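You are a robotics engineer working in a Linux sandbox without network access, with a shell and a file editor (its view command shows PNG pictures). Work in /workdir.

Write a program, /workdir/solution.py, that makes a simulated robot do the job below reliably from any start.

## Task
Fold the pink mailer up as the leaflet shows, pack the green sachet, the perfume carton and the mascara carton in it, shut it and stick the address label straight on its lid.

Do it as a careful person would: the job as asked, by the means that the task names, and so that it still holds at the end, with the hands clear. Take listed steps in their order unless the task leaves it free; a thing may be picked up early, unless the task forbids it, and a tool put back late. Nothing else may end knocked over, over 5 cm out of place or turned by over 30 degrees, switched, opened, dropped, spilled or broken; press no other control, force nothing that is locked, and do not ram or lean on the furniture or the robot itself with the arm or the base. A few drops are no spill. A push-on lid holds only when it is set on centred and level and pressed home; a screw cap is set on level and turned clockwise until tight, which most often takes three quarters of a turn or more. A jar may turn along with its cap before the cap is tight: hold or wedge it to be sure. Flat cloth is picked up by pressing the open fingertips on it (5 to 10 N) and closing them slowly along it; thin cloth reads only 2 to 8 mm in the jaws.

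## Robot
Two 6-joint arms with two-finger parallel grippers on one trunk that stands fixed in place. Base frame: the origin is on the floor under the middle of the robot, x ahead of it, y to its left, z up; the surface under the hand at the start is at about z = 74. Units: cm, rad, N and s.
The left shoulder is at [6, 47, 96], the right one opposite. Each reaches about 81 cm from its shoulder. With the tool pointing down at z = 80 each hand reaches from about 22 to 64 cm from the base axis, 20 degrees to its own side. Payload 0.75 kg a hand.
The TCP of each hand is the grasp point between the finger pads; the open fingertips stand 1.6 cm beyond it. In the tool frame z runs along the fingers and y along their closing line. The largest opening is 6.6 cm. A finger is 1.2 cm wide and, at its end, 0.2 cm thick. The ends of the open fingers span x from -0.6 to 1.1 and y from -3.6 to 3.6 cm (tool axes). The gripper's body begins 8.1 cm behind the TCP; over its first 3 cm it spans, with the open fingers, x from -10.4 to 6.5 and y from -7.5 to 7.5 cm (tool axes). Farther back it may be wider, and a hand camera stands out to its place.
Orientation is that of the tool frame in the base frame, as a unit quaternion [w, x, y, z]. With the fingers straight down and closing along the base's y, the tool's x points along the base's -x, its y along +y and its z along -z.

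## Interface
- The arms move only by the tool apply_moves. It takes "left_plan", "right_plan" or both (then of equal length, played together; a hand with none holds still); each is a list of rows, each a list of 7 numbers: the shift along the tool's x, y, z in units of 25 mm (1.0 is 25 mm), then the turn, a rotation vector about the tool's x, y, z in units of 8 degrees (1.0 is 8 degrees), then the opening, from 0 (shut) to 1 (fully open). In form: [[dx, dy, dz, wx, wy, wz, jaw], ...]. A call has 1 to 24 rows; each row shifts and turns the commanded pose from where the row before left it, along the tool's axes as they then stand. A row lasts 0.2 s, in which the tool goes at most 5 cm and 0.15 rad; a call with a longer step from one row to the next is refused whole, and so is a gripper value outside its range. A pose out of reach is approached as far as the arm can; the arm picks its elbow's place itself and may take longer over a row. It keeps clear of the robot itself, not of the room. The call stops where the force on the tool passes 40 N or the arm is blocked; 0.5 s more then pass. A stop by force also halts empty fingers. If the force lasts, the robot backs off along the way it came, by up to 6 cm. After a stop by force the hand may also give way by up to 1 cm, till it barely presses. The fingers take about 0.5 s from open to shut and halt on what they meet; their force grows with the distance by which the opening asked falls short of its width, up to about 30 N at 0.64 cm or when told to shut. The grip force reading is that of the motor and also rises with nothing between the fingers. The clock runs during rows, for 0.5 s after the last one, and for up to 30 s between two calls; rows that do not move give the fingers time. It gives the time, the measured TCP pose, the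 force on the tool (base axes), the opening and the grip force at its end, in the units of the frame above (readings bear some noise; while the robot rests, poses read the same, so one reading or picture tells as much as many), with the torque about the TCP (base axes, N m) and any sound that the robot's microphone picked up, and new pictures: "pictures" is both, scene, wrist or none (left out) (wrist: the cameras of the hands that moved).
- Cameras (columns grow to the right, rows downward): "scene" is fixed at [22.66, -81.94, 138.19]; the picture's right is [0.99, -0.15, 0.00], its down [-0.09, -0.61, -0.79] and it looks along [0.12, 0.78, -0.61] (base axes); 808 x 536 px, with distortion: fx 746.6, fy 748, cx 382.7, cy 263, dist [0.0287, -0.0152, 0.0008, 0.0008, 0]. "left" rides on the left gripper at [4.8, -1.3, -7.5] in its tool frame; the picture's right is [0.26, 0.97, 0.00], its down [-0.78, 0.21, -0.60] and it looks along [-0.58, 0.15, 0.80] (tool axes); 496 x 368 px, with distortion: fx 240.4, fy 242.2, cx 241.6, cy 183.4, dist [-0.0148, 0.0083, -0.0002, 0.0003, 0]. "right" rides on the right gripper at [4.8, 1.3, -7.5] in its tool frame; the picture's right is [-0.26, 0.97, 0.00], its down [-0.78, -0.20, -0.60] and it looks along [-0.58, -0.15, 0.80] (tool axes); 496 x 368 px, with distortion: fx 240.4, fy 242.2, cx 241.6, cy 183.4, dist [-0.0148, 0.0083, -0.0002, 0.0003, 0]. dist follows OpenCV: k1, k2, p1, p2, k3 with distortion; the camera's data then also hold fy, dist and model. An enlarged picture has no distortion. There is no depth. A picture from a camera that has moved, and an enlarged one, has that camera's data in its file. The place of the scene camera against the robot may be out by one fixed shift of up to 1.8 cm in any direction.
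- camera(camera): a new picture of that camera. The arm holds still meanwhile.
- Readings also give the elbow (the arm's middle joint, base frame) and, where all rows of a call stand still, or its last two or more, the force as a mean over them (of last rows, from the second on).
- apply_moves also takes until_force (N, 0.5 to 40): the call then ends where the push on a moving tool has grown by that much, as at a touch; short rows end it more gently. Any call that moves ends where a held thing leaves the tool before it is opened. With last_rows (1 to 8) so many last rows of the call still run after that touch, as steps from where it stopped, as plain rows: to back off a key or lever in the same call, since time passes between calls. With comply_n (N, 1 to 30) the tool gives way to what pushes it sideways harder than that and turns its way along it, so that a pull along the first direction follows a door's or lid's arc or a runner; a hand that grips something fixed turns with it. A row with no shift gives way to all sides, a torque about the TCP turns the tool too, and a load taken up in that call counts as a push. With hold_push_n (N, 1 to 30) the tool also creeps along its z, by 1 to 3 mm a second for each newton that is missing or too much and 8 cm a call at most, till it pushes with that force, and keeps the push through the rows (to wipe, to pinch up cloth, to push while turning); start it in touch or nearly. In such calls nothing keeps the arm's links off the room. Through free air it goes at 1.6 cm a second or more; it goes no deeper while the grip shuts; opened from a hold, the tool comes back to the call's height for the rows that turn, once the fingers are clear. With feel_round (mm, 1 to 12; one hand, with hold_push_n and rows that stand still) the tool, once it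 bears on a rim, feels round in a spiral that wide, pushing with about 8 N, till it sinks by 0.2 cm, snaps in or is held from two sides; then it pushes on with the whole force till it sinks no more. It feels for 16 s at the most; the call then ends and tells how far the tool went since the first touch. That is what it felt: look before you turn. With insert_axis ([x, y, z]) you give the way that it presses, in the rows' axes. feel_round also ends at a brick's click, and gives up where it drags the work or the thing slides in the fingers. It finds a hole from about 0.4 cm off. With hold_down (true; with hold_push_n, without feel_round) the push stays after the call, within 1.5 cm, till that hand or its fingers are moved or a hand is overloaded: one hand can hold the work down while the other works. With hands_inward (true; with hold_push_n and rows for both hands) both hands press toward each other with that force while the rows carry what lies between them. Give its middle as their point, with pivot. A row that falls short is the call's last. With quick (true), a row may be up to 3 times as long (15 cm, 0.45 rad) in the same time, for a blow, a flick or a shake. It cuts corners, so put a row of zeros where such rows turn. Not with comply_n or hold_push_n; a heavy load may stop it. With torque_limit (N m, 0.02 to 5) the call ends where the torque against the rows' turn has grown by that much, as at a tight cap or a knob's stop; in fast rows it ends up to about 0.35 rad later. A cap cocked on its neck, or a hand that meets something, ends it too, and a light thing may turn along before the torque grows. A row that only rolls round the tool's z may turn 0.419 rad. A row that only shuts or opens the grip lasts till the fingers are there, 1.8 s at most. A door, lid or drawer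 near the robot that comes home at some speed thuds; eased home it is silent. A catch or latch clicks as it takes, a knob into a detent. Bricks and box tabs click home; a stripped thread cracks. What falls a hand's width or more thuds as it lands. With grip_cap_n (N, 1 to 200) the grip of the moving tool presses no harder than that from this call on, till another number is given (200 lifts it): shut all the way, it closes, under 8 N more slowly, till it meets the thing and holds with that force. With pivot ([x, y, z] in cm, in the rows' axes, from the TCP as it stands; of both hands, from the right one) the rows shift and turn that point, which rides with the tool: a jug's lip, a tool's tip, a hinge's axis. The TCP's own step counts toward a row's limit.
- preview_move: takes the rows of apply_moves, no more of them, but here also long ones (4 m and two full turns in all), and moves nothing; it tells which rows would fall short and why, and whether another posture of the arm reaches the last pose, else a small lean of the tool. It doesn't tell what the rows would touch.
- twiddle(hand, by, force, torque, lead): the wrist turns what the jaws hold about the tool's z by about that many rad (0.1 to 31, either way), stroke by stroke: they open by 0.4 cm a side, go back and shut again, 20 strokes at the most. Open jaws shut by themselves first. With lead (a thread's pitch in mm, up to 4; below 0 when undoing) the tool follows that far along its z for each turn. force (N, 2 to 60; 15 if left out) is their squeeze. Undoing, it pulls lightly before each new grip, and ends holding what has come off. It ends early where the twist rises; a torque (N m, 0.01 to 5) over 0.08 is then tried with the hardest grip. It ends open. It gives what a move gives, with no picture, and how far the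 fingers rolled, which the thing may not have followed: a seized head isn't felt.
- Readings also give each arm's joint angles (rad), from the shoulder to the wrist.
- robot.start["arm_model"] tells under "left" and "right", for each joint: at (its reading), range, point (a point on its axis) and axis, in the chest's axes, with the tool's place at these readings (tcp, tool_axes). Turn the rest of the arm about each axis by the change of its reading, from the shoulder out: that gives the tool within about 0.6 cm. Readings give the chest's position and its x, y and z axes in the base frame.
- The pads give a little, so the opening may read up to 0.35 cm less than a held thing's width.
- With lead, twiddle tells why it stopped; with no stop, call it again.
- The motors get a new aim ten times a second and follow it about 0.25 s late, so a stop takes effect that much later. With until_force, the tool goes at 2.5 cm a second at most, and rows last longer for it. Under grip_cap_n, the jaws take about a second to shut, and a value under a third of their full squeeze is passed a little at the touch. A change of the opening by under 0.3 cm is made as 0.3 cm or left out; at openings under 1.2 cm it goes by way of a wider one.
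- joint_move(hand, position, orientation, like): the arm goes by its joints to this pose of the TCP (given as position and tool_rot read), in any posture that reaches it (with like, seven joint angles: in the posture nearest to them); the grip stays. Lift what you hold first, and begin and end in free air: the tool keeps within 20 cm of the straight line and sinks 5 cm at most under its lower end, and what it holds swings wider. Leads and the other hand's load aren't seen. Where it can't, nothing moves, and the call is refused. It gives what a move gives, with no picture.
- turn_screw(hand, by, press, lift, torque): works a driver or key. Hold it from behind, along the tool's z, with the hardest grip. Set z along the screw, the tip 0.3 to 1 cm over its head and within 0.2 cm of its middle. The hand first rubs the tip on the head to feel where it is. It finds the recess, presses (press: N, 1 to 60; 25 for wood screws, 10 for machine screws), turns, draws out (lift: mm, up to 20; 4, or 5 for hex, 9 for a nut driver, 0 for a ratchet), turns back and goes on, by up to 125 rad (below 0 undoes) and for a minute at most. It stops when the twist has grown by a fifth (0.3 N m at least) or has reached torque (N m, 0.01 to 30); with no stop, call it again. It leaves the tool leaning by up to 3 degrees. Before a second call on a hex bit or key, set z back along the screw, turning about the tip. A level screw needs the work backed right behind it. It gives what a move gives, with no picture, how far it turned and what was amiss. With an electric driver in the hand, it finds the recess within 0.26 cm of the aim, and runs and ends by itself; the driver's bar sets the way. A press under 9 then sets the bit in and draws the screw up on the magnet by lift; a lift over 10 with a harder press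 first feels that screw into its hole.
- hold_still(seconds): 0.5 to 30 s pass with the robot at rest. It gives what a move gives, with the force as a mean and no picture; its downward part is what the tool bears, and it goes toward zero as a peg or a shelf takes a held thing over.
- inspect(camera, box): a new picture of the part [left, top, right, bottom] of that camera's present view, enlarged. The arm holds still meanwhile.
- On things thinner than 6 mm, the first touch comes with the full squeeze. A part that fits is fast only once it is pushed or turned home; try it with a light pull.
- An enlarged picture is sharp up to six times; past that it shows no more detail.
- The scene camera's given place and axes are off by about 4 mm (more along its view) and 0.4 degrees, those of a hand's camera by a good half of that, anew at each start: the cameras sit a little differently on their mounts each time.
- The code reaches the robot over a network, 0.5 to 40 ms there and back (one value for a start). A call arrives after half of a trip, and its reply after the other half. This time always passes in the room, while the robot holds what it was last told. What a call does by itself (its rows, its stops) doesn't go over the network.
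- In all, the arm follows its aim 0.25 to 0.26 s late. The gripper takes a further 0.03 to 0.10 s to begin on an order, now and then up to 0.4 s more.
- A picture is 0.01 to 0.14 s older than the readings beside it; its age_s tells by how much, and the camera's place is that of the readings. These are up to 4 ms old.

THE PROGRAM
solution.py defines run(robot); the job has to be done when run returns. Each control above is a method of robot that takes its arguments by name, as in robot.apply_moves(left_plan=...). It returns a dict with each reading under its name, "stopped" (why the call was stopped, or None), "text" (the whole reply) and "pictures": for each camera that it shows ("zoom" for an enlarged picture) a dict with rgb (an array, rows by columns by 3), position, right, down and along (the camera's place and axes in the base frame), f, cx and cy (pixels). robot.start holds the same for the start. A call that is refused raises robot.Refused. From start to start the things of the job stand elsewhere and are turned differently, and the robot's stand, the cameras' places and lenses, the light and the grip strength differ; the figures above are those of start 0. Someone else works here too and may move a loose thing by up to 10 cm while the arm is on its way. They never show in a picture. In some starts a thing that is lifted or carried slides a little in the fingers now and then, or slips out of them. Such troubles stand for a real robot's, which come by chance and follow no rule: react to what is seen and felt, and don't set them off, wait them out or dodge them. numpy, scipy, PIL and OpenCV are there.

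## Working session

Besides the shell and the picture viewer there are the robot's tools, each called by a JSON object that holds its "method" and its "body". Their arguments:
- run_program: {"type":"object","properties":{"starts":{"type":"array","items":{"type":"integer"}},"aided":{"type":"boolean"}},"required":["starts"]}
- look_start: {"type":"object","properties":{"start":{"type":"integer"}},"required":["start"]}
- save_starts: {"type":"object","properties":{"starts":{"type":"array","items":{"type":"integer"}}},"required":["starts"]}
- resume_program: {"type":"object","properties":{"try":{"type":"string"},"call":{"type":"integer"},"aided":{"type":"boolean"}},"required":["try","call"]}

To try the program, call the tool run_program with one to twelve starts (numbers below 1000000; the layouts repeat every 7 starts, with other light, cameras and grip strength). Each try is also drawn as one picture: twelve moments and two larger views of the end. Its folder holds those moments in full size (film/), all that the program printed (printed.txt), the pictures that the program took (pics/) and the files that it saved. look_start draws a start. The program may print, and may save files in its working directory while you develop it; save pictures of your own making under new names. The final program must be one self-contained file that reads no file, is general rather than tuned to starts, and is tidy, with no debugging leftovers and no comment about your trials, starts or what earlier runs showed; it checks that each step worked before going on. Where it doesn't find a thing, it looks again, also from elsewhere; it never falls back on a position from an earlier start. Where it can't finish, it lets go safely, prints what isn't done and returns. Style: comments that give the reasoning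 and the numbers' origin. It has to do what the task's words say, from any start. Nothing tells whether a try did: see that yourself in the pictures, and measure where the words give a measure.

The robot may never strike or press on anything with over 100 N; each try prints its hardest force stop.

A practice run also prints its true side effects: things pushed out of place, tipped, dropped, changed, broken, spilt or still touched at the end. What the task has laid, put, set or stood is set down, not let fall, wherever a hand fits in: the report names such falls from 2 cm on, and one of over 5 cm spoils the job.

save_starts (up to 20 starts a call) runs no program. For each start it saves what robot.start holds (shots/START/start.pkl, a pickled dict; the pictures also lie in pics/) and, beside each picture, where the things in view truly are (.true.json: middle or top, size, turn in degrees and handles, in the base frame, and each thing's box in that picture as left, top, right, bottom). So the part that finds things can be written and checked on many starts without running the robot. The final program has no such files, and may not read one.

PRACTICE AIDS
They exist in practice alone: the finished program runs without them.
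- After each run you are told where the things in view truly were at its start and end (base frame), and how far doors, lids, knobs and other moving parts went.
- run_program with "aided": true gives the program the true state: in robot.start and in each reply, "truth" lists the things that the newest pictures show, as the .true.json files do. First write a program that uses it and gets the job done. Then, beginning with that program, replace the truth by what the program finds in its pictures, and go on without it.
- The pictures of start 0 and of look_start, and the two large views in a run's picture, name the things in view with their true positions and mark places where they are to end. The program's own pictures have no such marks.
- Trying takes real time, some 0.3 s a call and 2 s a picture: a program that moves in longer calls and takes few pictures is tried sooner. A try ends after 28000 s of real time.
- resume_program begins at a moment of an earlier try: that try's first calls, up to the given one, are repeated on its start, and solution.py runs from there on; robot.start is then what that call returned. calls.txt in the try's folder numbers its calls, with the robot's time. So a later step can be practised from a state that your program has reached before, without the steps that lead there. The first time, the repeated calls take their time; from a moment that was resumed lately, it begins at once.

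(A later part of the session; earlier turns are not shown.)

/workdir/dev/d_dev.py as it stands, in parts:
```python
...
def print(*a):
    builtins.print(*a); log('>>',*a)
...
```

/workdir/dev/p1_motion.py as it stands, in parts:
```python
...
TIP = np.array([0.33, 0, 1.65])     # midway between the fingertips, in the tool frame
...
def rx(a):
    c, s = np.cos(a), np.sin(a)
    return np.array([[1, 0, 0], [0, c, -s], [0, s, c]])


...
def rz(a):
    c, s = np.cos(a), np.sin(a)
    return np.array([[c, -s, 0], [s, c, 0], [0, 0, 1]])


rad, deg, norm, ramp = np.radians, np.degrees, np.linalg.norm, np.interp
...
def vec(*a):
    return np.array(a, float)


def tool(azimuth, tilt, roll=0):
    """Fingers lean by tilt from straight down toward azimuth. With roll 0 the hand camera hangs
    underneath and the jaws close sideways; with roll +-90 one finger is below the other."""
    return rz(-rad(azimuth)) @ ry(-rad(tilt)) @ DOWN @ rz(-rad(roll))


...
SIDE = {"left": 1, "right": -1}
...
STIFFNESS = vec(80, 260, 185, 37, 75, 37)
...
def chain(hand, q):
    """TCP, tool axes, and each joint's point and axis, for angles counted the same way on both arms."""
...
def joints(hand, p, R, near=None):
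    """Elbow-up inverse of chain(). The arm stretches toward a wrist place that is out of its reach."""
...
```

{"method": "run_program", "body": {"starts": [120,121,122,123,124,125,126], "aided": true}}

```text
start 120: the program ran to its end; ended at 693 s after 249 calls; force stops 0; side effects: none; picture: runs/067_start120/film.png
truly, at the start (base frame, cm): pink mailer middle [35.0, -4.4, 74.1], turned -60.0 degrees; green sachet middle [48.2, -32.6, 78.4], turned -91.0 degrees; pink mailer inside top [35.4, -4.2, 74.3], turned -60.0 degrees; perfume carton middle [40.7, -32.4, 77.2], turned -89.0 degrees; mascara carton middle [33.2, -32.3, 77.2], turned -83.0 degrees; address label middle [39.2, 38.8, 81.5], turned -110.0 degrees; pink mailer left back ear middle [36.9, 9.9, 74.1], turned to 0.0 degrees (shut 90.0, open 0.0); pink mailer left outer wall middle [28.8, 6.4, 74.1], turned to -0.0 degrees (shut 90.0, open 0.0); pink mailer left wall top middle [27.1, 9.5, 74.1], turned to 0.0 degrees (shut 90.0, open 0.0); sample block middle [40.2, -32.4, 75.2], turned -91.0 degrees; pink mailer left inner wall middle [25.4, 12.4, 74.1], turned to 0.0 degrees (shut 90.0, open 0.0); pink mailer back wall middle [42.7, 0.0, 74.1], turned to -0.0 degrees (shut 90.0, open 0.0); pink mailer left lid wing middle [45.0, 13.4, 74.1], turned to 0.0 degrees (shut 90.0, open 0.0); pink mailer left front ear middle [21.8, 1.3, 74.1], turned to -0.0 degrees (shut 90.0, open 0.0); pink mailer lid middle [50.2, 4.3, 74.1], turned to -0.0 degrees (shut 90.0, open 0.0); pink mailer right inner wall middle [44.7, -21.3, 74.1], turned to 0.0 degrees (shut 90.0, open 0.0)
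truly, at the end (base frame, cm): address label middle [36.3, 1.7, 80.4], turned -103.0 degrees; pink mailer left wall top middle [38.1, 11.7, 80.5], turned to 81.7 degrees (shut 90.0, open 0.0); pink mailer right wall top middle [33.7, -5.8, 80.5], turned to 81.1 degrees (shut 90.0, open 0.0); label feeder middle [43.0, 37.4, 77.7], turned -110.0 degrees; pink mailer left outer wall middle [38.2, 12.0, 77.3], turned to 89.6 degrees (shut 90.0, open 0.0); pink mailer left inner wall middle [38.0, 11.3, 77.5], turned to 97.6 degrees (shut 90.0, open 0.0); pink mailer left lid wing middle [37.9, 10.4, 78.0], turned to 102.8 degrees (shut 90.0, open 0.0); pink mailer right outer wall middle [33.6, -6.1, 77.3], turned to 89.6 degrees (shut 90.0, open 0.0); pink mailer right inner wall middle [33.8, -5.4, 77.5], turned to 98.2 degrees (shut 90.0, open 0.0); pink mailer right lid wing middle [34.2, -4.5, 78.0], turned to 103.1 degrees (shut 90.0, open 0.0); sample block middle [40.1, -32.4, 75.2], turned -91.0 degrees; pink mailer lid middle [36.0, 2.9, 80.2], turned to 91.5 degrees (shut 90.0, open 0.0); pink mailer front wall middle [30.4, 4.3, 77.3], turned to 89.4 degrees (shut 90.0, open 0.0); pink mailer back wall middle [41.3, 1.6, 77.3], turned to 90.9 degrees (shut 90.0, open 0.0)
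truly, parts that move: pink mailer left back ear turns from 90 (shut) to 0 (open) degrees: 0 at the start, -27.8 to 153 on the way, 89.5 at the end; pink mailer left outer wall turns from 90 (shut) to 0 (open) degrees: -0 at the start, -0 to 90.4 on the way, 89.6 at the end; pink mailer left wall top turns from 90 (shut) to 0 (open) degrees: 0 at the start, -2.9 to 88.9 on the way, 81.7 at the end; pink mailer left inner wall turns from 90 (shut) to 0 (open) degrees: 0 at the start, -0.2 to 109.9 on the way, 97.6 at the end; pink mailer back wall turns from 90 (shut) to 0 (open) degrees: -0 at the start, -0 to 129.2 on the way, 90.9 at the end; pink mailer left lid wing turns from 90 (shut) to 0 (open) degrees: 0 at the start, 0 to 172 on the way, 102.8 at the end; pink mailer left front ear turns from 90 (shut) to 0 (open) degrees: -0 at the start, -11.7 to 159.4 on the way, 89.5 at the end; pink mailer lid turns from 90 (shut) to 0 (open) degrees: -0 at the start, -5.3 to 91.5 on the way, 91.5 at the end
done: find the blank 6 17
done: raise the front and back walls 52 171
done: fold the ears in 93 273
done: lock the right side wall 123 366
done: lock the left side wall 154 461
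done: pack the green sachet 165 493
done: pack the perfume carton 176 520
done: pack the mascara carton 187 548
done: shut the mailer 231 644
the label lies at u, v = 0.6, -1.1 cm on the lid, turned by 0 degrees
done: stick the label on 249 694

start 121: the program ran to its end; ended at 818 s after 250 calls; force stops 2, the hardest at 40 N; side effects: none; picture: runs/067_start121/film.png
truly, at the start (base frame, cm): pink mailer middle [37.0, -1.5, 74.1], turned -85.0 degrees; green sachet middle [46.6, -34.2, 78.4], turned -90.0 degrees; pink mailer inside top [37.4, -1.5, 74.3], turned -85.0 degrees; perfume carton middle [39.1, -34.2, 77.2], turned -87.0 degrees; mascara carton middle [31.6, -34.2, 77.2], turned -81.0 degrees; address label middle [38.8, 37.5, 81.5], turned -105.0 degrees; sample block middle [38.6, -34.2, 75.2], turned -90.0 degrees; pink mailer left outer wall middle [35.8, 10.9, 74.1], turned to -0.0 degrees (shut 90.0, open 0.0); pink mailer right inner wall middle [38.7, -20.9, 74.1], turned to 0.0 degrees (shut 90.0, open 0.0); pink mailer left front ear middle [27.3, 9.2, 74.1], turned to -0.0 degrees (shut 90.0, open 0.0); pink mailer front wall middle [28.2, -2.3, 74.1], turned to 0.0 degrees (shut 90.0, open 0.0); pink mailer left wall top middle [35.5, 14.4, 74.1], turned to 0.0 degrees (shut 90.0, open 0.0); pink mailer left back ear middle [44.6, 10.7, 74.1], turned to 0.0 degrees (shut 90.0, open 0.0); pink mailer back wall middle [45.7, -0.7, 74.1], turned to -0.0 degrees (shut 90.0, open 0.0); pink mailer right wall top middle [38.4, -17.4, 74.1], turned to 0.0 degrees (shut 90.0, open 0.0); pink mailer left inner wall middle [35.2, 17.8, 74.1], turned to 0.0 degrees (shut 90.0, open 0.0)
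truly, at the end (base frame, cm): pink mailer middle [35.5, -1.0, 74.1], turned -95.0 degrees; green sachet middle [46.6, -34.2, 78.4], turned -90.0 degrees; pink mailer inside top [35.9, -1.0, 74.3], turned -95.0 degrees; perfume carton middle [39.1, -34.2, 77.2], turned -87.0 degrees; mascara carton middle [31.6, -34.2, 77.2], turned -81.0 degrees; address label middle [38.8, 37.5, 81.5], turned -105.0 degrees; pink mailer right lid wing middle [40.5, -12.0, 86.0], turned to 1.0 degrees (shut 90.0, open 0.0); pink mailer left lid wing middle [40.2, 7.8, 86.0], turned to 66.3 degrees (shut 90.0, open 0.0); pink mailer left wall top middle [36.8, 13.1, 78.6], turned to 53.5 degrees (shut 90.0, open 0.0); pink mailer left inner wall middle [36.5, 10.1, 79.9], turned to 68.5 degrees (shut 90.0, open 0.0); pink mailer right wall top middle [34.7, -10.0, 80.5], turned to 77.9 degrees (shut 90.0, open 0.0); pink mailer left outer wall middle [36.6, 10.7, 76.2], turned to 40.3 degrees (shut 90.0, open 0.0); pink mailer right outer wall middle [34.7, -10.3, 77.3], turned to 89.7 degrees (shut 90.0, open 0.0); pink mailer right front ear middle [31.5, -9.7, 77.2], turned to 89.5 degrees (shut 90.0, open 0.0); pink mailer right inner wall middle [34.8, -9.6, 77.5], turned to 101.3 degrees (shut 90.0, open 0.0); pink mailer left front ear middle [33.1, 8.3, 77.2], turned to 89.0 degrees (shut 90.0, open 0.0)
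truly, parts that move: pink mailer left outer wall turns from 90 (shut) to 0 (open) degrees: -0 at the start, -0 to 91.5 on the way, 40.3 at the end; pink mailer right inner wall turns from 90 (shut) to 0 (open) degrees: 0 at the start, -0.2 to 109.4 on the way, 101.3 at the end; pink mailer left front ear turns from 90 (shut) to 0 (open) degrees: -0 at the start, -28 to 156.2 on the way, 89 at the end; pink mailer front wall turns from 90 (shut) to 0 (open) degrees: 0 at the start, 0 to 147.2 on the way, 88.3 at the end; pink mailer left wall top turns from 90 (shut) to 0 (open) degrees: 0 at the start, -1.6 to 86.5 on the way, 53.5 at the end; pink mailer left back ear turns from 90 (shut) to 0 (open) degrees: 0 at the start, -27.6 to 150.2 on the way, 85.2 at the end; pink mailer back wall turns from 90 (shut) to 0 (open) degrees: -0 at the start, -0.1 to 147.8 on the way, 88.6 at the end; pink mailer right wall top turns from 90 (shut) to 0 (open) degrees: 0 at the start, -1.6 to 82.4 on the way, 77.9 at the end
done: find the blank 6 16
trouble with the back wall: stopped in row 17 (left hand): the force on the tool passed its limit at 40 N (the readings are from after the stop); the commanded pose is now the measured one
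done: raise the front and back walls 61 201
done: fold the ears in 102 304
done: lock the right side wall 135 400
trouble locking the left side wall: the tabs did not click
trouble with the left side wall: stopped in row 14 (right hand): the force on the tool passed its limit at 40 N (the readings are from after the stop); the commanded pose is now the measured one
trouble with the left side wall: the mailer would not be moved
trouble with the left side wall: the mailer would not be moved
trouble with the left side wall: the mailer would not be moved
trouble with the left side wall: the mailer would not be moved
gave up on the left side wall at 250

start 122: the program ran to its end; ended at 608 s after 204 calls; force stops 5, the hardest at 51 N; side effects: none; picture: runs/067_start122/film.png
truly, at the start (base frame, cm): pink mailer middle [35.9, -0.2, 74.1], turned -84.0 degrees; green sachet middle [50.6, -35.1, 78.4], turned -103.0 degrees; pink mailer inside top [36.3, -0.2, 74.3], turned -84.0 degrees; perfume carton middle [43.3, -33.5, 77.2], turned -100.0 degrees; mascara carton middle [36.0, -31.8, 77.2], turned -94.0 degrees; address label middle [39.7, 38.1, 81.5], turned -116.0 degrees; sample block middle [42.8, -33.3, 75.2], turned -103.0 degrees; pink mailer left outer wall middle [34.7, 12.2, 74.1], turned to -0.0 degrees (shut 90.0, open 0.0); pink mailer left wall top middle [34.3, 15.7, 74.1], turned to 0.0 degrees (shut 90.0, open 0.0); pink mailer left front ear middle [26.1, 10.4, 74.1], turned to -0.0 degrees (shut 90.0, open 0.0); pink mailer left back ear middle [43.4, 12.1, 74.1], turned to 0.0 degrees (shut 90.0, open 0.0); pink mailer front wall middle [27.2, -1.1, 74.1], turned to 0.0 degrees (shut 90.0, open 0.0); pink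 mailer right inner wall middle [37.8, -19.5, 74.1], turned to 0.0 degrees (shut 90.0, open 0.0); pink mailer back wall middle [44.7, 0.7, 74.1], turned to -0.0 degrees (shut 90.0, open 0.0); pink mailer left inner wall middle [34.0, 19.1, 74.1], turned to 0.0 degrees (shut 90.0, open 0.0); pink mailer right wall top middle [37.5, -16.1, 74.1], turned to 0.0 degrees (shut 90.0, open 0.0)
truly, at the end (base frame, cm): pink mailer middle [41.1, -4.1, 74.1], turned 7.0 degrees; green sachet middle [50.6, -35.1, 78.4], turned -103.0 degrees; pink mailer inside top [41.1, -3.7, 74.3], turned 7.0 degrees; perfume carton middle [43.3, -33.5, 77.2], turned -100.0 degrees; mascara carton middle [36.0, -31.8, 77.2], turned -94.0 degrees; address label middle [39.7, 38.1, 81.5], turned -116.0 degrees; pink mailer tuck flap middle [40.7, -0.7, 94.1], turned to 0.7 degrees (shut 90.0, open 0.0); pink mailer left lid wing middle [32.1, -2.7, 85.6], turned to 75.4 degrees (shut 90.0, open 0.0); pink mailer lid middle [40.5, 0.6, 85.9], turned to 7.3 degrees (shut 90.0, open 0.0); pink mailer left inner wall middle [34.0, -5.0, 80.7], turned to 18.9 degrees (shut 90.0, open 0.0); pink mailer left wall top middle [30.6, -5.4, 80.4], turned to 82.9 degrees (shut 90.0, open 0.0); label feeder middle [43.4, 36.3, 77.7], turned -116.0 degrees; pink mailer left front ear middle [32.5, -8.4, 77.3], turned to 88.0 degrees (shut 90.0, open 0.0); pink mailer right lid wing middle [51.0, 1.8, 85.9], turned to 0.1 degrees (shut 90.0, open 0.0); pink mailer front wall middle [41.8, -9.8, 77.3], turned to 88.0 degrees (shut 90.0, open 0.0); sample block middle [42.8, -33.3, 75.2], turned -103.0 degrees
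truly, parts that move: pink mailer left outer wall turns from 90 (shut) to 0 (open) degrees: -0 at the start, -0 to 91.1 on the way, 75.4 at the end; pink mailer left wall top turns from 90 (shut) to 0 (open) degrees: 0 at the start, -23.4 to 93.9 on the way, 82.9 at the end; pink mailer left front ear turns from 90 (shut) to 0 (open) degrees: -0 at the start, -13.1 to 149.8 on the way, 88 at the end; pink mailer left back ear turns from 90 (shut) to 0 (open) degrees: 0 at the start, -28 to 149.3 on the way, 88.8 at the end; pink mailer front wall turns from 90 (shut) to 0 (open) degrees: 0 at the start, 0 to 141.2 on the way, 88 at the end; pink mailer right inner wall turns from 90 (shut) to 0 (open) degrees: 0 at the start, -0.2 to 105.1 on the way, 98.4 at the end; pink mailer back wall turns from 90 (shut) to 0 (open) degrees: -0 at the start, -0.1 to 106.1 on the way, 91.2 at the end; pink mailer left inner wall turns from 90 (shut) to 0 (open) degrees: 0 at the start, -66.6 to 23.2 on the way, 18.9 at the end
done: find the blank 6 16
prying the front panel again: stopped in row 6 (right hand): the force on the tool passed its limit at 40 N (the readings are from after the stop); the commanded pose is now the measured one
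trouble with the back wall: stopped in row 19 (left hand): the force on the tool passed its limit at 40 N (the readings are from after the stop); the commanded pose is now the measured one
done: raise the front and back walls 77 231
done: fold the ears in 120 345
done: lock the right side wall 150 437
trouble locking the left side wall: the tabs did not click
trouble with the left side wall: stopped in row 16 (right hand): the force on the tool passed its limit at 41 N (the readings are from after the stop); the commanded pose is now the measured one
stopped while withdrawing: stopped in row 20 (left hand): the force on the tool passed its limit at 51 N (the readings are from after the stop); the commanded pose is now the measured one
stopped while withdrawing: stopped in row 13 (left hand): the force on the tool passed its limit at 40 N (the readings are from after the stop); the commanded pose is now the measured one
trouble with the left side wall: the left hand cannot reach [53.5  1.3 85. ]
stopped while withdrawing: the left hand cannot reach [62.5  2.1 91. ]
stopped while withdrawing: the left hand cannot reach [62.5  2.1 91. ]
stopped while withdrawing: the left hand cannot reach [ 53.8  14.9 108.2]
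stopped while withdrawing: the left hand cannot reach [ 53.7  15.1 113.2]
gave up on the hands could not be taken clear at 204

start 123: the program ran to its end; ended at 697 s after 249 calls; force stops 0; side effects: none; picture: runs/067_start123/film.png
truly, at the start (base frame, cm): pink mailer middle [35.2, 2.4, 74.1], turned -67.0 degrees; green sachet middle [48.5, -32.4, 78.4], turned -75.0 degrees; pink mailer inside top [35.6, 2.5, 74.3], turned -67.0 degrees; perfume carton middle [41.2, -34.3, 77.2], turned -73.0 degrees; mascara carton middle [33.9, -36.2, 77.2], turned -67.0 degrees; address label middle [34.3, 39.5, 81.5], turned -99.0 degrees; sample block middle [40.7, -34.5, 75.2], turned -75.0 degrees; pink mailer back wall middle [43.3, 5.9, 74.1], turned to -0.0 degrees (shut 90.0, open 0.0); pink mailer left outer wall middle [30.3, 13.8, 74.1], turned to -0.0 degrees (shut 90.0, open 0.0); pink mailer front wall middle [27.2, -1.1, 74.1], turned to 0.0 degrees (shut 90.0, open 0.0); pink mailer right inner wall middle [42.9, -15.5, 74.1], turned to 0.0 degrees (shut 90.0, open 0.0); pink mailer left back ear middle [38.6, 16.4, 74.1], turned to 0.0 degrees (shut 90.0, open 0.0); pink mailer left front ear middle [22.7, 9.5, 74.1], turned to -0.0 degrees (shut 90.0, open 0.0); pink mailer left wall top middle [28.9, 17.0, 74.1], turned to 0.0 degrees (shut 90.0, open 0.0); pink mailer right wall top middle [41.6, -12.3, 74.1], turned to 0.0 degrees (shut 90.0, open 0.0); pink mailer right outer wall middle [40.2, -9.1, 74.1], turned to -0.0 degrees (shut 90.0, open 0.0)
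truly, at the end (base frame, cm): address label middle [36.3, 1.4, 80.4], turned -106.0 degrees; pink mailer left wall top middle [38.7, 11.6, 80.5], turned to 82.7 degrees (shut 90.0, open 0.0); pink mailer right wall top middle [33.6, -5.7, 80.5], turned to 83.0 degrees (shut 90.0, open 0.0); pink mailer left outer wall middle [38.7, 12.0, 77.3], turned to 89.6 degrees (shut 90.0, open 0.0); pink mailer left inner wall middle [38.5, 11.3, 77.4], turned to 96.6 degrees (shut 90.0, open 0.0); label feeder middle [38.3, 38.8, 77.7], turned -99.0 degrees; pink mailer left lid wing middle [38.4, 10.3, 78.0], turned to 102.8 degrees (shut 90.0, open 0.0); pink mailer right outer wall middle [33.5, -6.0, 77.3], turned to 89.6 degrees (shut 90.0, open 0.0); pink mailer right inner wall middle [33.7, -5.3, 77.4], turned to 96.3 degrees (shut 90.0, open 0.0); pink mailer right lid wing middle [34.1, -4.4, 78.0], turned to 103.1 degrees (shut 90.0, open 0.0); pink mailer lid middle [36.2, 3.0, 80.2], turned to 91.5 degrees (shut 90.0, open 0.0); sample block middle [40.4, -34.5, 75.2], turned -76.0 degrees; pink mailer front wall middle [30.7, 4.6, 77.3], turned to 89.3 degrees (shut 90.0, open 0.0); pink mailer tuck flap middle [31.0, 4.5, 77.2], turned to 88.1 degrees (shut 90.0, open 0.0); pink mailer back wall middle [41.5, 1.4, 77.3], turned to 90.9 degrees (shut 90.0, open 0.0)
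truly, parts that move: pink mailer back wall turns from 90 (shut) to 0 (open) degrees: -0 at the start, -0 to 131.2 on the way, 90.9 at the end; pink mailer left outer wall turns from 90 (shut) to 0 (open) degrees: -0 at the start, -0 to 90.4 on the way, 89.6 at the end; pink mailer front wall turns from 90 (shut) to 0 (open) degrees: 0 at the start, 0 to 146.6 on the way, 89.3 at the end; pink mailer right inner wall turns from 90 (shut) to 0 (open) degrees: 0 at the start, -0.1 to 102.3 on the way, 96.3 at the end; pink mailer left back ear turns from 90 (shut) to 0 (open) degrees: 0 at the start, -25.4 to 152.4 on the way, 89.5 at the end; pink mailer left front ear turns from 90 (shut) to 0 (open) degrees: -0 at the start, -27.9 to 158.4 on the way, 89.5 at the end; pink mailer left wall top turns from 90 (shut) to 0 (open) degrees: 0 at the start, 0 to 95 on the way, 82.7 at the end; pink mailer right wall top turns from 90 (shut) to 0 (open) degrees: 0 at the start, 0 to 99.1 on the way, 83 at the end
done: find the blank 6 17
done: raise the front and back walls 52 172
done: fold the ears in 93 275
done: lock the right side wall 124 369
done: lock the left side wall 156 465
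done: pack the green sachet 167 496
done: pack the perfume carton 178 523
done: pack the mascara carton 189 551
done: shut the mailer 231 647
the label lies at u, v = 0.5, -1.4 cm on the lid, turned by 0 degrees
done: stick the label on 249 697

start 124: the program ran to its end; ended at 807 s after 244 calls; force stops 1, the hardest at 40 N; side effects: none; picture: runs/067_start124/film.png
truly, at the start (base frame, cm): pink mailer middle [36.6, 3.9, 74.1], turned -123.0 degrees; green sachet middle [45.9, -33.3, 78.4], turned -95.0 degrees; pink mailer inside top [36.9, 3.7, 74.3], turned -123.0 degrees; perfume carton middle [38.5, -32.7, 77.2], turned -92.0 degrees; mascara carton middle [31.0, -32.0, 77.2], turned -86.0 degrees; address label middle [43.8, 37.4, 81.5], turned -104.0 degrees; pink mailer front wall middle [29.2, 8.6, 74.1], turned to 0.0 degrees (shut 90.0, open 0.0); pink mailer left front ear middle [35.5, 18.2, 74.1], turned to -0.0 degrees (shut 90.0, open 0.0); pink mailer left outer wall middle [43.3, 14.4, 74.1], turned to -0.0 degrees (shut 90.0, open 0.0); pink mailer back wall middle [44.0, -0.9, 74.1], turned to -0.0 degrees (shut 90.0, open 0.0); pink mailer left wall top middle [45.2, 17.4, 74.1], turned to 0.0 degrees (shut 90.0, open 0.0); pink mailer right front ear middle [23.1, -1.2, 74.1], turned to -0.0 degrees (shut 90.0, open 0.0); pink mailer left back ear middle [50.1, 8.9, 74.1], turned to 0.0 degrees (shut 90.0, open 0.0); pink mailer right outer wall middle [29.9, -6.7, 74.1], turned to -0.0 degrees (shut 90.0, open 0.0); pink mailer left inner wall middle [47.0, 20.3, 74.1], turned to 0.0 degrees (shut 90.0, open 0.0); sample block middle [38.0, -32.6, 75.2], turned -95.0 degrees
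truly, at the end (base frame, cm): pink mailer middle [35.5, -0.3, 74.1], turned -100.0 degrees; green sachet middle [45.9, -33.3, 78.4], turned -95.0 degrees; pink mailer inside top [35.9, -0.4, 74.3], turned -100.0 degrees; perfume carton middle [38.5, -32.7, 77.2], turned -92.0 degrees; mascara carton middle [31.0, -32.0, 77.2], turned -86.0 degrees; address label middle [43.8, 37.4, 81.5], turned -104.0 degrees; pink mailer left lid wing middle [40.8, 8.1, 86.0], turned to 65.5 degrees (shut 90.0, open 0.0); pink mailer right lid wing middle [39.5, -11.7, 86.0], turned to 1.0 degrees (shut 90.0, open 0.0); pink mailer left wall top middle [37.9, 13.9, 78.2], turned to 52.4 degrees (shut 90.0, open 0.0); pink mailer left inner wall middle [37.5, 11.2, 79.8], turned to 66.6 degrees (shut 90.0, open 0.0); pink mailer right wall top middle [34.0, -9.2, 80.5], turned to 81.4 degrees (shut 90.0, open 0.0); pink mailer left outer wall middle [37.5, 11.4, 76.0], turned to 35.8 degrees (shut 90.0, open 0.0); pink mailer left front ear middle [33.8, 9.0, 77.2], turned to 91.0 degrees (shut 90.0, open 0.0); pink mailer right outer wall middle [33.9, -9.5, 77.3], turned to 89.6 degrees (shut 90.0, open 0.0); pink mailer left back ear middle [40.2, 8.0, 77.2], turned to 88.8 degrees (shut 90.0, open 0.0); pink mailer right front ear middle [30.8, -8.7, 77.2], turned to 89.5 degrees (shut 90.0, open 0.0)
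truly, parts that move: pink mailer front wall turns from 90 (shut) to 0 (open) degrees: 0 at the start, 0 to 147 on the way, 88.6 at the end; pink mailer left front ear turns from 90 (shut) to 0 (open) degrees: -0 at the start, -27.9 to 159 on the way, 91 at the end; pink mailer left outer wall turns from 90 (shut) to 0 (open) degrees: -0 at the start, -0.1 to 91.7 on the way, 35.8 at the end; pink mailer back wall turns from 90 (shut) to 0 (open) degrees: -0 at the start, -0.1 to 138.9 on the way, 88.8 at the end; pink mailer left wall top turns from 90 (shut) to 0 (open) degrees: 0 at the start, -4.4 to 89.2 on the way, 52.4 at the end; pink mailer right front ear turns from 90 (shut) to 0 (open) degrees: -0 at the start, -27.9 to 159.4 on the way, 89.5 at the end; pink mailer left back ear turns from 90 (shut) to 0 (open) degrees: 0 at the start, -25.4 to 156.1 on the way, 88.8 at the end; pink mailer right outer wall turns from 90 (shut) to 0 (open) degrees: -0 at the start, -0 to 90.5 on the way, 89.6 at the end
done: find the blank 6 17
done: raise the front and back walls 56 181
done: fold the ears in 97 285
done: lock the right side wall 127 378
trouble locking the left side wall: the tabs did not click
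trouble with the left side wall: stopped in row 14 (right hand): the force on the tool passed its limit at 40 N (the readings are from after the stop); the commanded pose is now the measured one
trouble with the left side wall: the mailer would not be moved
trouble with the left side wall: the mailer would not be moved
trouble with the left side wall: the mailer would not be moved
trouble with the left side wall: the mailer would not be moved
gave up on the left side wall at 244

start 125: the program ran to its end; ended at 829 s after 290 calls; force stops 3, the hardest at 41 N; side effects: none; picture: runs/067_start125/film.png
truly, at the start (base frame, cm): pink mailer middle [35.6, 2.8, 74.1], turned -103.0 degrees; green sachet middle [46.9, -32.9, 78.4], turned -79.0 degrees; pink mailer inside top [36.0, 2.7, 74.3], turned -103.0 degrees; perfume carton middle [39.6, -34.4, 77.2], turned -76.0 degrees; mascara carton middle [32.2, -35.8, 77.2], turned -70.0 degrees; address label middle [35.5, 40.6, 81.5], turned -120.0 degrees; pink mailer front wall middle [27.0, 4.8, 74.1], turned to 0.0 degrees (shut 90.0, open 0.0); pink mailer left outer wall middle [38.3, 15.0, 74.1], turned to -0.0 degrees (shut 90.0, open 0.0); pink mailer left front ear middle [29.7, 16.0, 74.1], turned to -0.0 degrees (shut 90.0, open 0.0); pink mailer back wall middle [44.2, 0.9, 74.1], turned to -0.0 degrees (shut 90.0, open 0.0); pink mailer left wall top middle [39.1, 18.4, 74.1], turned to 0.0 degrees (shut 90.0, open 0.0); pink mailer right inner wall middle [31.2, -16.1, 74.1], turned to 0.0 degrees (shut 90.0, open 0.0); pink mailer left back ear middle [46.6, 12.1, 74.1], turned to 0.0 degrees (shut 90.0, open 0.0); pink mailer right wall top middle [32.0, -12.7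, 74.1], turned to 0.0 degrees (shut 90.0, open 0.0); pink mailer right outer wall middle [32.8, -9.3, 74.1], turned to -0.0 degrees (shut 90.0, open 0.0); pink mailer right back ear middle [41.5, -10.3, 74.1], turned to 0.0 degrees (shut 90.0, open 0.0)
truly, at the end (base frame, cm): address label middle [47.5, 24.1, 74.0], turned -87.0 degrees; pink mailer left wall top middle [38.4, 11.6, 80.5], turned to 82.2 degrees (shut 90.0, open 0.0); pink mailer right wall top middle [33.9, -5.9, 80.5], turned to 81.7 degrees (shut 90.0, open 0.0); label feeder middle [39.0, 38.6, 77.7], turned -120.0 degrees; pink mailer right outer wall middle [33.8, -6.2, 77.3], turned to 89.6 degrees (shut 90.0, open 0.0); pink mailer left outer wall middle [38.4, 11.9, 77.3], turned to 89.6 degrees (shut 90.0, open 0.0); pink mailer right inner wall middle [34.0, -5.5, 77.4], turned to 97.6 degrees (shut 90.0, open 0.0); pink mailer left inner wall middle [38.3, 11.2, 77.4], turned to 97.1 degrees (shut 90.0, open 0.0); pink mailer left lid wing middle [38.1, 10.3, 78.0], turned to 102.9 degrees (shut 90.0, open 0.0); pink mailer right lid wing middle [34.4, -4.6, 78.0], turned to 103.1 degrees (shut 90.0, open 0.0); sample block middle [38.9, -34.5, 75.2], turned -79.0 degrees; pink mailer lid middle [36.2, 2.8, 80.2], turned to 91.5 degrees (shut 90.0, open 0.0); pink mailer front wall middle [30.6, 4.3, 77.3], turned to 89.4 degrees (shut 90.0, open 0.0); pink mailer back wall middle [41.6, 1.5, 77.3], turned to 90.9 degrees (shut 90.0, open 0.0)
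truly, parts that move: pink mailer front wall turns from 90 (shut) to 0 (open) degrees: 0 at the start, 0 to 146.4 on the way, 89.4 at the end; pink mailer left outer wall turns from 90 (shut) to 0 (open) degrees: -0 at the start, -0.1 to 91.4 on the way, 89.6 at the end; pink mailer left front ear turns from 90 (shut) to 0 (open) degrees: -0 at the start, -27.6 to 152.7 on the way, 89.5 at the end; pink mailer back wall turns from 90 (shut) to 0 (open) degrees: -0 at the start, -0.1 to 131.3 on the way, 90.9 at the end; pink mailer left wall top turns from 90 (shut) to 0 (open) degrees: 0 at the start, -0.1 to 87.2 on the way, 82.2 at the end; pink mailer right inner wall turns from 90 (shut) to 0 (open) degrees: 0 at the start, -0.1 to 109.9 on the way, 97.6 at the end; pink mailer left back ear turns from 90 (shut) to 0 (open) degrees: 0 at the start, -26.5 to 150.2 on the way, 89.5 at the end; pink mailer right wall top turns from 90 (shut) to 0 (open) degrees: 0 at the start, 0 to 96.9 on the way, 81.7 at the end
done: find the blank 6 16
trouble with the back wall: stopped in row 18 (left hand): the force on the tool passed its limit at 40 N (the readings are from after the stop); the commanded pose is now the measured one
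done: raise the front and back walls 63 213
done: fold the ears in 103 317
prying the inner panel again: stopped in row 6 (left hand): the force on the tool passed its limit at 40 N (the readings are from after the stop); the commanded pose is now the measured one
done: lock the right side wall 137 420
trouble locking the left side wall: the tabs did not click
trouble with the left side wall: stopped in row 15 (right hand): the force on the tool passed its limit at 41 N (the readings are from after the stop); the commanded pose is now the measured one
done: lock the left side wall 192 582
done: pack the green sachet 203 612
done: pack the perfume carton 214 640
done: pack the mascara carton 225 668
done: shut the mailer 268 762
trouble with sticking the label: the fingers missed the label
trouble with sticking the label: the label stayed on the feeder
trouble with sticking the label: the fingers missed the label
gave up on sticking the label at 290

start 126: the program ran to its end; ended at 788 s after 283 calls; force stops 1, the hardest at 55 N; side effects: none; picture: runs/067_start126/film.png
truly, at the start (base frame, cm): pink mailer middle [34.6, -5.7, 74.1], turned -59.0 degrees; green sachet middle [45.7, -35.1, 78.4], turned -89.0 degrees; pink mailer inside top [35.0, -5.5, 74.3], turned -59.0 degrees; perfume carton middle [38.2, -35.3, 77.2], turned -86.0 degrees; mascara carton middle [30.7, -35.4, 77.2], turned -80.0 degrees; address label middle [35.7, 37.3, 81.5], turned -73.0 degrees; sample block middle [37.7, -35.3, 75.2], turned -89.0 degrees; pink mailer right inner wall middle [44.6, -22.3, 74.1], turned to 0.0 degrees (shut 90.0, open 0.0); pink mailer right front ear middle [33.1, -20.0, 74.1], turned to -0.0 degrees (shut 90.0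, open 0.0); pink mailer right wall top middle [42.9, -19.4, 74.1], turned to 0.0 degrees (shut 90.0, open 0.0); pink mailer left outer wall middle [28.2, 5.1, 74.1], turned to -0.0 degrees (shut 90.0, open 0.0); pink mailer left wall top middle [26.4, 8.0, 74.1], turned to 0.0 degrees (shut 90.0, open 0.0); pink mailer right outer wall middle [41.1, -16.4, 74.1], turned to -0.0 degrees (shut 90.0, open 0.0); pink mailer left front ear middle [21.3, -0.3, 74.1], turned to -0.0 degrees (shut 90.0, open 0.0); pink mailer left inner wall middle [24.7, 11.0, 74.1], turned to 0.0 degrees (shut 90.0, open 0.0); pink mailer left back ear middle [36.2, 8.6, 74.1], turned to 0.0 degrees (shut 90.0, open 0.0)
truly, at the end (base frame, cm): address label middle [36.8, 2.4, 80.4], turned -106.0 degrees; pink mailer left wall top middle [39.2, 12.3, 80.5], turned to 82.0 degrees (shut 90.0, open 0.0); pink mailer right wall top middle [34.1, -4.9, 80.5], turned to 81.9 degrees (shut 90.0, open 0.0); label feeder middle [39.6, 38.5, 77.7], turned -73.0 degrees; pink mailer left outer wall middle [39.3, 12.7, 77.3], turned to 89.6 degrees (shut 90.0, open 0.0); pink mailer left inner wall middle [39.1, 12.0, 77.4], turned to 97.2 degrees (shut 90.0, open 0.0); pink mailer left lid wing middle [39.0, 11.0, 78.0], turned to 102.7 degrees (shut 90.0, open 0.0); pink mailer right outer wall middle [34.0, -5.3, 77.3], turned to 89.6 degrees (shut 90.0, open 0.0); pink mailer right inner wall middle [34.2, -4.6, 77.4], turned to 97.4 degrees (shut 90.0, open 0.0); pink mailer right lid wing middle [34.6, -3.7, 78.0], turned to 103.1 degrees (shut 90.0, open 0.0); pink mailer lid middle [36.7, 3.7, 80.2], turned to 91.5 degrees (shut 90.0, open 0.0); sample block middle [37.5, -35.3, 75.2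], turned -89.0 degrees; pink mailer front wall middle [31.2, 5.3, 77.3], turned to 89.4 degrees (shut 90.0, open 0.0); pink mailer tuck flap middle [31.5, 5.2, 77.2], turned to 88.1 degrees (shut 90.0, open 0.0); pink mailer back wall middle [42.0, 2.1, 77.3], turned to 90.9 degrees (shut 90.0, open 0.0); mailer leaflet middle [78.8, 6.8, 87.3], turned -80.0 degrees
truly, parts that move: pink mailer right inner wall turns from 90 (shut) to 0 (open) degrees: 0 at the start, -0.1 to 112.1 on the way, 97.4 at the end; pink mailer right front ear turns from 90 (shut) to 0 (open) degrees: -0 at the start, -25.3 to 153.4 on the way, 89.5 at the end; pink mailer right wall top turns from 90 (shut) to 0 (open) degrees: 0 at the start, 0 to 94.6 on the way, 81.9 at the end; pink mailer left outer wall turns from 90 (shut) to 0 (open) degrees: -0 at the start, -0 to 91.1 on the way, 89.6 at the end; pink mailer left wall top turns from 90 (shut) to 0 (open) degrees: 0 at the start, -18.1 to 94.6 on the way, 82 at the end; pink mailer right outer wall turns from 90 (shut) to 0 (open) degrees: -0 at the start, -0 to 90.6 on the way, 89.6 at the end; pink mailer left front ear turns from 90 (shut) to 0 (open) degrees: -0 at the start, -25.3 to 157.1 on the way, 89.5 at the end; pink mailer left inner wall turns from 90 (shut) to 0 (open) degrees: 0 at the start, -71.8 to 105.4 on the way, 97.2 at the end
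done: find the blank 6 16
done: raise the front and back walls 63 192
done: fold the ears in 103 297
done: lock the right side wall 134 391
trouble locking the left side wall: the tabs did not click
trouble with the left side wall: stopped in row 15 (right hand): the force on the tool passed its limit at 55 N (the readings are from after the stop); the commanded pose is now the measured one
done: lock the left side wall 189 553
done: pack the green sachet 200 584
done: pack the perfume carton 211 612
done: pack the mascara carton 222 641
done: shut the mailer 265 737
the label lies at u, v = 0.4, -1.1 cm on the lid, turned by 0 degrees
done: stick the label on 283 788
```

```bash
cd /workdir/runs; grep -n -B16 -A14 "trouble with the back" 067_start121/log.txt | cut -c1-230; echo; grep -n "raise_back" 067_start120/log.txt | cut -c1-200
```

```text
30-18 60 lift_edge<crease_wing l 17.3 11.6 4.4 F -9 7 2 w6.6/0; r 17.3 3.3 2.8 F -9 7 3 w0.0/19;  | 36.3 1.4 1.3
31-   LOOK 0.2s pose err 0.4 0.3 -0.1 |  | unseen []
32-19 63 pry<lift_edge l 17.0 11.5 0.2 F -10 7 11 w6.6/1; r 17.3 3.3 0.1 F 0 0 20 w0.0/19;  | 36.4 1.4 1.4
33-20 64 pry<lift_edge l 16.8 10.4 0.2 F -11 21 11 w6.6/2; r 17.4 3.3 0.1 F -4 9 20 w0.0/18;  | 36.4 1.5 1.4
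34-21 66 pry<lift_edge l 17.1 10.1 1.7 F 10 6 -1 w6.6/1; r 17.4 3.4 0.1 F -5 12 19 w0.0/18; Lw=16 | 36.5 1.6 0.8
35-22 67 pry<lift_edge l 15.5 5.7 4.2 F -8 5 2 w6.6/0; r 17.6 3.4 0.2 F -3 7 19 w0.0/18; Lw=12 | 36.6 1.7 0.4
36-23 70 lift_edge<crease_wing l 17.2 11.4 5.9 F -1 -0 -3 w6.6/0; r 16.9 3.4 2.2 F 9 -7 -4 w0.0/19;  | 36.4 1.7 -0.0
37-   LOOK 0.3s pose err 0.4 0.4 -0.1 |  | unseen []
38-24 75 park<withdraw l -2.4 23.1 17.3 F 6 -3 0 w6.6/0; r -2.0 23.2 17.0 F 6 -4 -1 w6.6/0;  | 36.4 1.7 0.0
39-   LOOK 0.2s pose err 0.2 0.2 0.0 |  | unseen []
40-== mark job1 call 24 t 75.0
41-25 81 raise_back<achieve l 16.2 15.5 11.8 F 0 -0 2 w6.6/0; r 0.5 -2.8 2.4 F -2 7 2 w0.0/19;  | 36.4 1.7 0.0
42-26 84 raise_back<achieve l 16.2 14.9 11.5 F 3 -1 1 w6.6/0;  | 36.4 1.7 0.0
43-   LOOK 0.3s pose err 0.3 0.2 -0.0 |  | unseen []
44-  !! ['stopped in row 17 (left hand): the force on the tool passed its limit at 40 N (the readings are from after the stop); the commanded pose is now the measured one']
45-27 88 raise_back<achieve l 17.6 10.6 2.8 F 2 -2 0 w6.6/0; r 0.4 -2.7 0.1 F -2 3 2 w0.0/19;  | 36.5 1.8 -0.2
46:>> trouble with the back wall: stopped in row 17 (left hand): the force on the tool passed its limit at 40 N (the readings are from after the stop); the commanded pose is now the measured one
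47-28 90 back_off<withdraw l 17.0 14.9 6.7 F 8 -3 -5 w6.6/0; r -2.9 -2.0 4.7 F 2 -8 -5 w2.0/0;  | 36.1 1.5 0.3
48-29 96 park<withdraw l 5.7 20.6 15.5 F 5 -2 -0 w6.6/0; r -2.1 23.2 17.3 F 4 -5 -1 w6.6/0;  | 36.1 1.5 0.4
49-30 99 park<withdraw l -2.1 23.2 17.2 F 6 -4 -0 w6.6/0;  | 36.1 1.5 0.4
50-   LOOK 0.3s pose err 0.2 0.2 0.1 |  | unseen []
51-== mark job1 call 30 t 99.2
52-31 104 lift_edge<crease_wing l 17.1 11.8 5.6 F -8 7 1 w6.6/0; r 17.0 2.7 2.9 F -8 5 2 w0.0/19;  | 36.1 1.5 0.2
53-   LOOK 0.3s pose err 0.4 0.3 0.1 |  | unseen []
54-32 107 pry<lift_edge l 17.2 11.7 0.3 F -9 6 11 w6.6/1; r 16.8 2.9 0.2 F -6 4 20 w0.0/19;  | 36.1 1.5 0.4
55-33 108 pry<lift_edge l 17.0 10.1 0.3 F -9 14 10 w6.6/1; r 16.8 2.9 0.2 F -1 6 16 w0.0/19;  | 36.2 1.6 0.4
56-34 110 pry<lift_edge l 16.9 8.2 3.0 F 1 5 -1 w6.6/1; r 16.8 3.0 0.1 F -6 9 19 w0.0/19; Lw=52 | 36.2 1.6 0.3
57-35 112 lift_edge<crease_wing l 17.3 11.8 5.8 F -1 0 -3 w6.6/0; r 16.6 3.1 2.4 F 9 -6 -6 w0.0/19; Lw=26 | 36.0 1.5 -0.2
58-   LOOK 0.3s pose err 0.4 0.3 -0.0 |  | unseen []
59-36 118 park<withdraw l -2.2 23.1 17.0 F 6 -3 -1 w6.6/0; r -2.2 23.2 17.1 F 5 -4 -2 w6.6/0;  | 36.0 1.5 -0.2
60-   LOOK 0.2s pose err 0.2 0.2 0.2 |  | unseen []

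46:28 93 raise_back<achieve l 16.1 15.5 11.5 F 3 -2 2 w6.6/0; r 0.2 -2.8 2.5 F -2 7 3 w0.0/25;  | 36.5 2.0 -0.5
47:29 97 raise_back<achieve l 16.3 14.8 11.5 F 2 0 2 w6.6/0;  | 36.5 2.0 -0.5
49:30 101 raise_back<achieve l 16.6 6.4 2.8 F -7 7 5 w6.6/0; r 0.1 -2.8 0.2 F -3 5 18 w0.0/25; B=3 Lw=24 | 36.5 2.1 -0.6
50:31 105 raise_back<achieve l -0.8 7.7 9.8 F 6 -3 -6 w6.6/0; B=106 Lid=4 Lw=13 | 36.5 2.1 -0.7
51:32 108 raise_back<achieve l 2.2 5.2 10.9 F 3 -2 10 w0.2/32; B=108 Lid=-0 Lw=5 | 36.5 2.1 -0.7
52:33 109 raise_back<achieve r 0.2 -2.8 0.6 F 2 -6 -6 w0.0/25;  | 36.5 2.1 -0.6
53:34 111 raise_back<achieve r -3.9 20.2 5.1 F 1 -5 -3 w0.0/25;  | 36.5 2.1 -0.7
54:35 113 raise_back<achieve l -1.5 5.3 8.9 F 1 0 8 w0.2/32; B=129 Lid=-2 | 36.4 2.2 -1.7
55:36 114 raise_back<achieve l -3.1 5.2 7.1 F 4 -1 10 w0.2/32; Lid=5 Lbe=-4 | 36.1 2.2 -0.5
56:37 115 raise_back<achieve l -3.5 5.3 6.4 F 2 2 16 w0.3/32; Lid=7 Lbe=-9 | 36.0 2.2 -0.3
57:39 124 raise_back<achieve l 6.9 5.3 11.6 F -4 3 8 w0.2/32; B=92 Lid=-5 Lo=4 Lbe=-11 Lw=7 | 38.0 1.1 4.0 z74.8 t4
```

```bash
cd /workdir/dev; cat > _t.py <<'EOF'
exec(open('/workdir/dev/p1_motion.py').read())
np.set_printoptions(precision=2, suppress=True, linewidth=170)
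def K(hand,tip,R,pt):
    q=joints(hand,tip-R@TIP,R); P,A=chain(hand,q)[2:]
    J=np.cross(A,(pt-P)/100).T
    return q,np.linalg.inv(J@np.diag(1/STIFFNESS)@J.T)/100,J
for x in (36.4,38.7):
  for bend in (34,26,20):
    R=rx(rad(bend))@rz(rad(3))@tool(90,90,270); pt=vec(x+16.46,1.7+12,74); tip=pt+R[:,1]*3.3
    q,k,J=K('left',tip,R,pt); print(x,bend,q,'force for 1 cm inward',k@vec(0,-1,0),'down',k@vec(0,0,-1))
print('holders')
for hand,pt,lean in (('right',vec(43,1.5,74.3),(95,44,90)),('left',vec(36,5.6,74.3),(88,19,270)),('right',vec(35,-3,74.3),(88,19,270))):
    M=np.diag([1,SIDE[hand],1]); R=M@tool(*lean)@M; q,k,J=K(hand,pt,R,pt); print(hand,q);print(k)
EOF
python _t.py; cd ../runs; grep -h -A1 "passed its limit" 067_start12[256]/log.txt | grep -v "^>>\|^--" | cut -c1-210 | grep -v "!!"; for s in 120 121 122 123 124 125 126; do grep -h "lift_edge<crease_wing\|pry<lift_edge" 067_start$s/log.txt | grep -o "Lw=[0-9-]*" | tr '\n' ' '; grep "raise_back" 067_start$s/log.txt | grep -o "Lw=[0-9-]*" | tr '\n' ','; echo; done
```

```text
36.4 34 [-0.36  0.9   1.45 -1.37  0.88 -2.53] force for 1 cm inward [ 8.11 -9.07 -7.13] down [  8.48  -7.13 -11.6 ]
36.4 26 [-0.33  0.95  1.46 -1.52  0.99 -2.38] force for 1 cm inward [ 7.88 -9.05 -6.67] down [  7.88  -6.67 -10.7 ]
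36.4 20 [-0.3   0.99  1.46 -1.61  1.08 -2.3 ] force for 1 cm inward [ 7.61 -8.94 -6.19] down [ 7.31 -6.19 -9.95]
38.7 34 [-0.35  0.96  1.32 -1.3   0.91 -2.62] force for 1 cm inward [ 8.15 -8.56 -6.64] down [  8.36  -6.64 -10.75]
38.7 26 [-0.31  1.    1.34 -1.46  1.   -2.47] force for 1 cm inward [ 8.01 -8.6  -6.27] down [ 7.86 -6.27 -9.98]
38.7 20 [-0.29  1.04  1.33 -1.56  1.09 -2.38] force for 1 cm inward [ 7.8  -8.53 -5.87] down [ 7.36 -5.87 -9.32]
holders
right [ 0.72  0.95  1.3   1.08  0.69 -0.17]
[[  7.8    8.87  -6.79]
 [  8.87  15.35 -10.09]
 [ -6.79 -10.09  11.55]]
left [-0.86  0.68  1.65 -0.38  0.58  2.54]
[[ 6.24 -5.46 -6.58]
 [-5.46 11.19  9.83]
 [-6.58  9.83 16.41]]
right [ 0.92  0.72  1.58  0.34  0.6  -2.45]
[[ 5.86  5.51 -6.13]
 [ 5.51 11.8  -9.98]
 [-6.13 -9.98 15.56]]
12 36 pry<lift_edge l -8.2 3.2 1.4 F -1 2 2 w6.6/0; r 4.7 -0.3 0.2 F 0 -0 1 w0.0/25;  | 39.3 0.7 0.9
13 38 lift_edge<crease_front l -10.0 3.1 5.1 F 1 1 -4 w6.6/0; r 4.0 -0.6 2.6 F 5 -4 -5 w0.0/25;  | 39.1 0.5 0.9
46 125 raise_back<achieve l 18.2 10.1 2.8 F 4 -2 -1 w6.6/0; r -0.2 -3.0 0.2 F -1 3 4 w0.0/24;  | 37.4 1.6 -0.7
47 127 back_off<withdraw l 17.5 14.6 6.4 F 7 -2 -4 w6.6/0; r -3.4 -2.3 4.7 F 2 -7 -4 w2.0/0;  | 36.9 1.4 -0.3
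186 538 unroll_side<fold_side l -0.8 7.8 4.3 F 1 -0 0 w4.7/0; r 0.1 1.2 8.9 F 0 -1 2 w0.0/25; Lo=90 Lt=77 Li=19 Lfe=92 Lbe=92 Lw=80 | 36.6 -2.1 176.0 z83.5 t90
187 540 back_off<withdraw l -2.4 9.3 9.7 F 3 -5 -4 w6.6/0; r -0.4 3.5 14.4 F 4 -6 -2 w2.0/0; Lbe=88 | 30.3 0.2 84.0 z89.2 t97
190 556 park<withdraw l -1.2 25.2 2.4 F -1 -1 4 w0.0/25; Li=17 | 54.4 21.4 175.0 z86.4 t95
191 558 back_off<withdraw l -1.7 27.2 8.1 F 2 -1 -4 w2.0/0; r -2.7 24.3 23.7 F -1 -1 -3 w6.6/0;  | 55.0 20.2 159.0 z83.1 t75
198 593 park<withdraw l 1.9 6.0 0.0 F 1 -1 -1 w0.0/0; r -2.6 23.0 16.5 F -1 1 0 w6.6/0;  | 41.1 -4.1 96.9
199 595 back_off<withdraw l 1.7 7.9 5.5 F 4 -5 -4 w2.0/0; r -2.7 23.8 22.6 F 0 -0 -2 w6.6/0; Flap=1 | 41.1 -4.1 96.9
27 89 raise_back<achieve l 17.0 9.2 2.8 F -1 -1 1 w6.5/0; r 0.2 -2.8 0.3 F -1 3 2 w0.0/18; Lw=16 | 37.3 2.3 0.1
28 91 back_off<withdraw l 16.6 13.7 6.4 F 7 -3 -5 w6.6/0; r -3.1 -2.2 5.0 F 3 -8 -4 w2.0/0;  | 37.6 4.4 3.0 z74.9 t7
109 338 pry<lift_edge l -0.9 3.0 0.4 F 0 -0 -0 w0.0/0; r -0.2 18.7 1.2 F -0 1 2 w6.6/0; Rt=1 Ri=1 | 36.9 3.6 0.2
110 341 lift_edge<crease_side l -1.0 2.8 2.9 F -0 -0 -4 w0.0/0; r -0.2 19.5 8.5 F -0 1 -4 w6.6/0;  | 36.8 3.8 0.0
173 522 unroll_side<fold_side l -0.1 9.1 4.5 F -1 3 1 w4.6/0; r 0.9 11.1 11.5 F 4 -2 2 w0.0/0; F=88 B=88 Lid=-2 Lo=67 Lt=56 Li=58 Lw=77 | 37.5 -4.7 1.0 z80.7 t45
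174 524 back_off<withdraw l -1.8 10.3 10.1 F 4 -5 -3 w6.6/0; r 0.2 12.7 17.2 F -1 1 -4 w2.0/0; Lid=-1 Lo=61 Lt=54 Lbe=86 | 38.1 -8.2 -1.7
170 494 unroll_side<fold_side l 0.2 9.4 4.5 F -2 4 2 w4.6/0; r 1.1 10.7 11.0 F 4 -3 -2 w0.0/0; Lo=63 Lt=56 Li=60 Lfe=93 Lbe=90 Lw=79 | 37.5 -4.3 3.0 z80.8 t45
171 496 back_off<withdraw l -1.8 10.4 10.0 F 4 -5 -2 w6.6/0; r 0.1 12.5 17.3 F -0 -0 -3 w2.0/0; Lid=-1 Flap=-1 Lo=61 Lt=54 Li=59 Lfe=90 Lbe=86 | 37.7 -8.7 -1.6
Lw=13 Lw=32 Lw=11 Lw=24,Lw=13,Lw=5,Lw=7,
Lw=16 Lw=12 Lw=52 Lw=26 Lw=6,Lw=4,Lw=1,Lw=9,
Lw=8 Lw=20 Lw=4 Lw=15 Lw=52 Lw=32 Lw=33,Lw=7,Lw=5,Lw=3,Lw=6,
Lw=15 Lw=37 Lw=14 Lw=27,Lw=16,Lw=6,Lw=2,Lw=0,Lw=7,
Lw=16 Lw=9 Lw=37 Lw=23 Lw=28,Lw=23,Lw=6,Lw=4,Lw=2,Lw=9,
Lw=14 Lw=36 Lw=13 Lw=40 Lw=22 Lw=16,Lw=28,Lw=23,Lw=6,Lw=4,Lw=0,Lw=8,
Lw=18 Lw=5 Lw=35 Lw=74 Lw=34 Lw=6,Lw=4,Lw=9,
```

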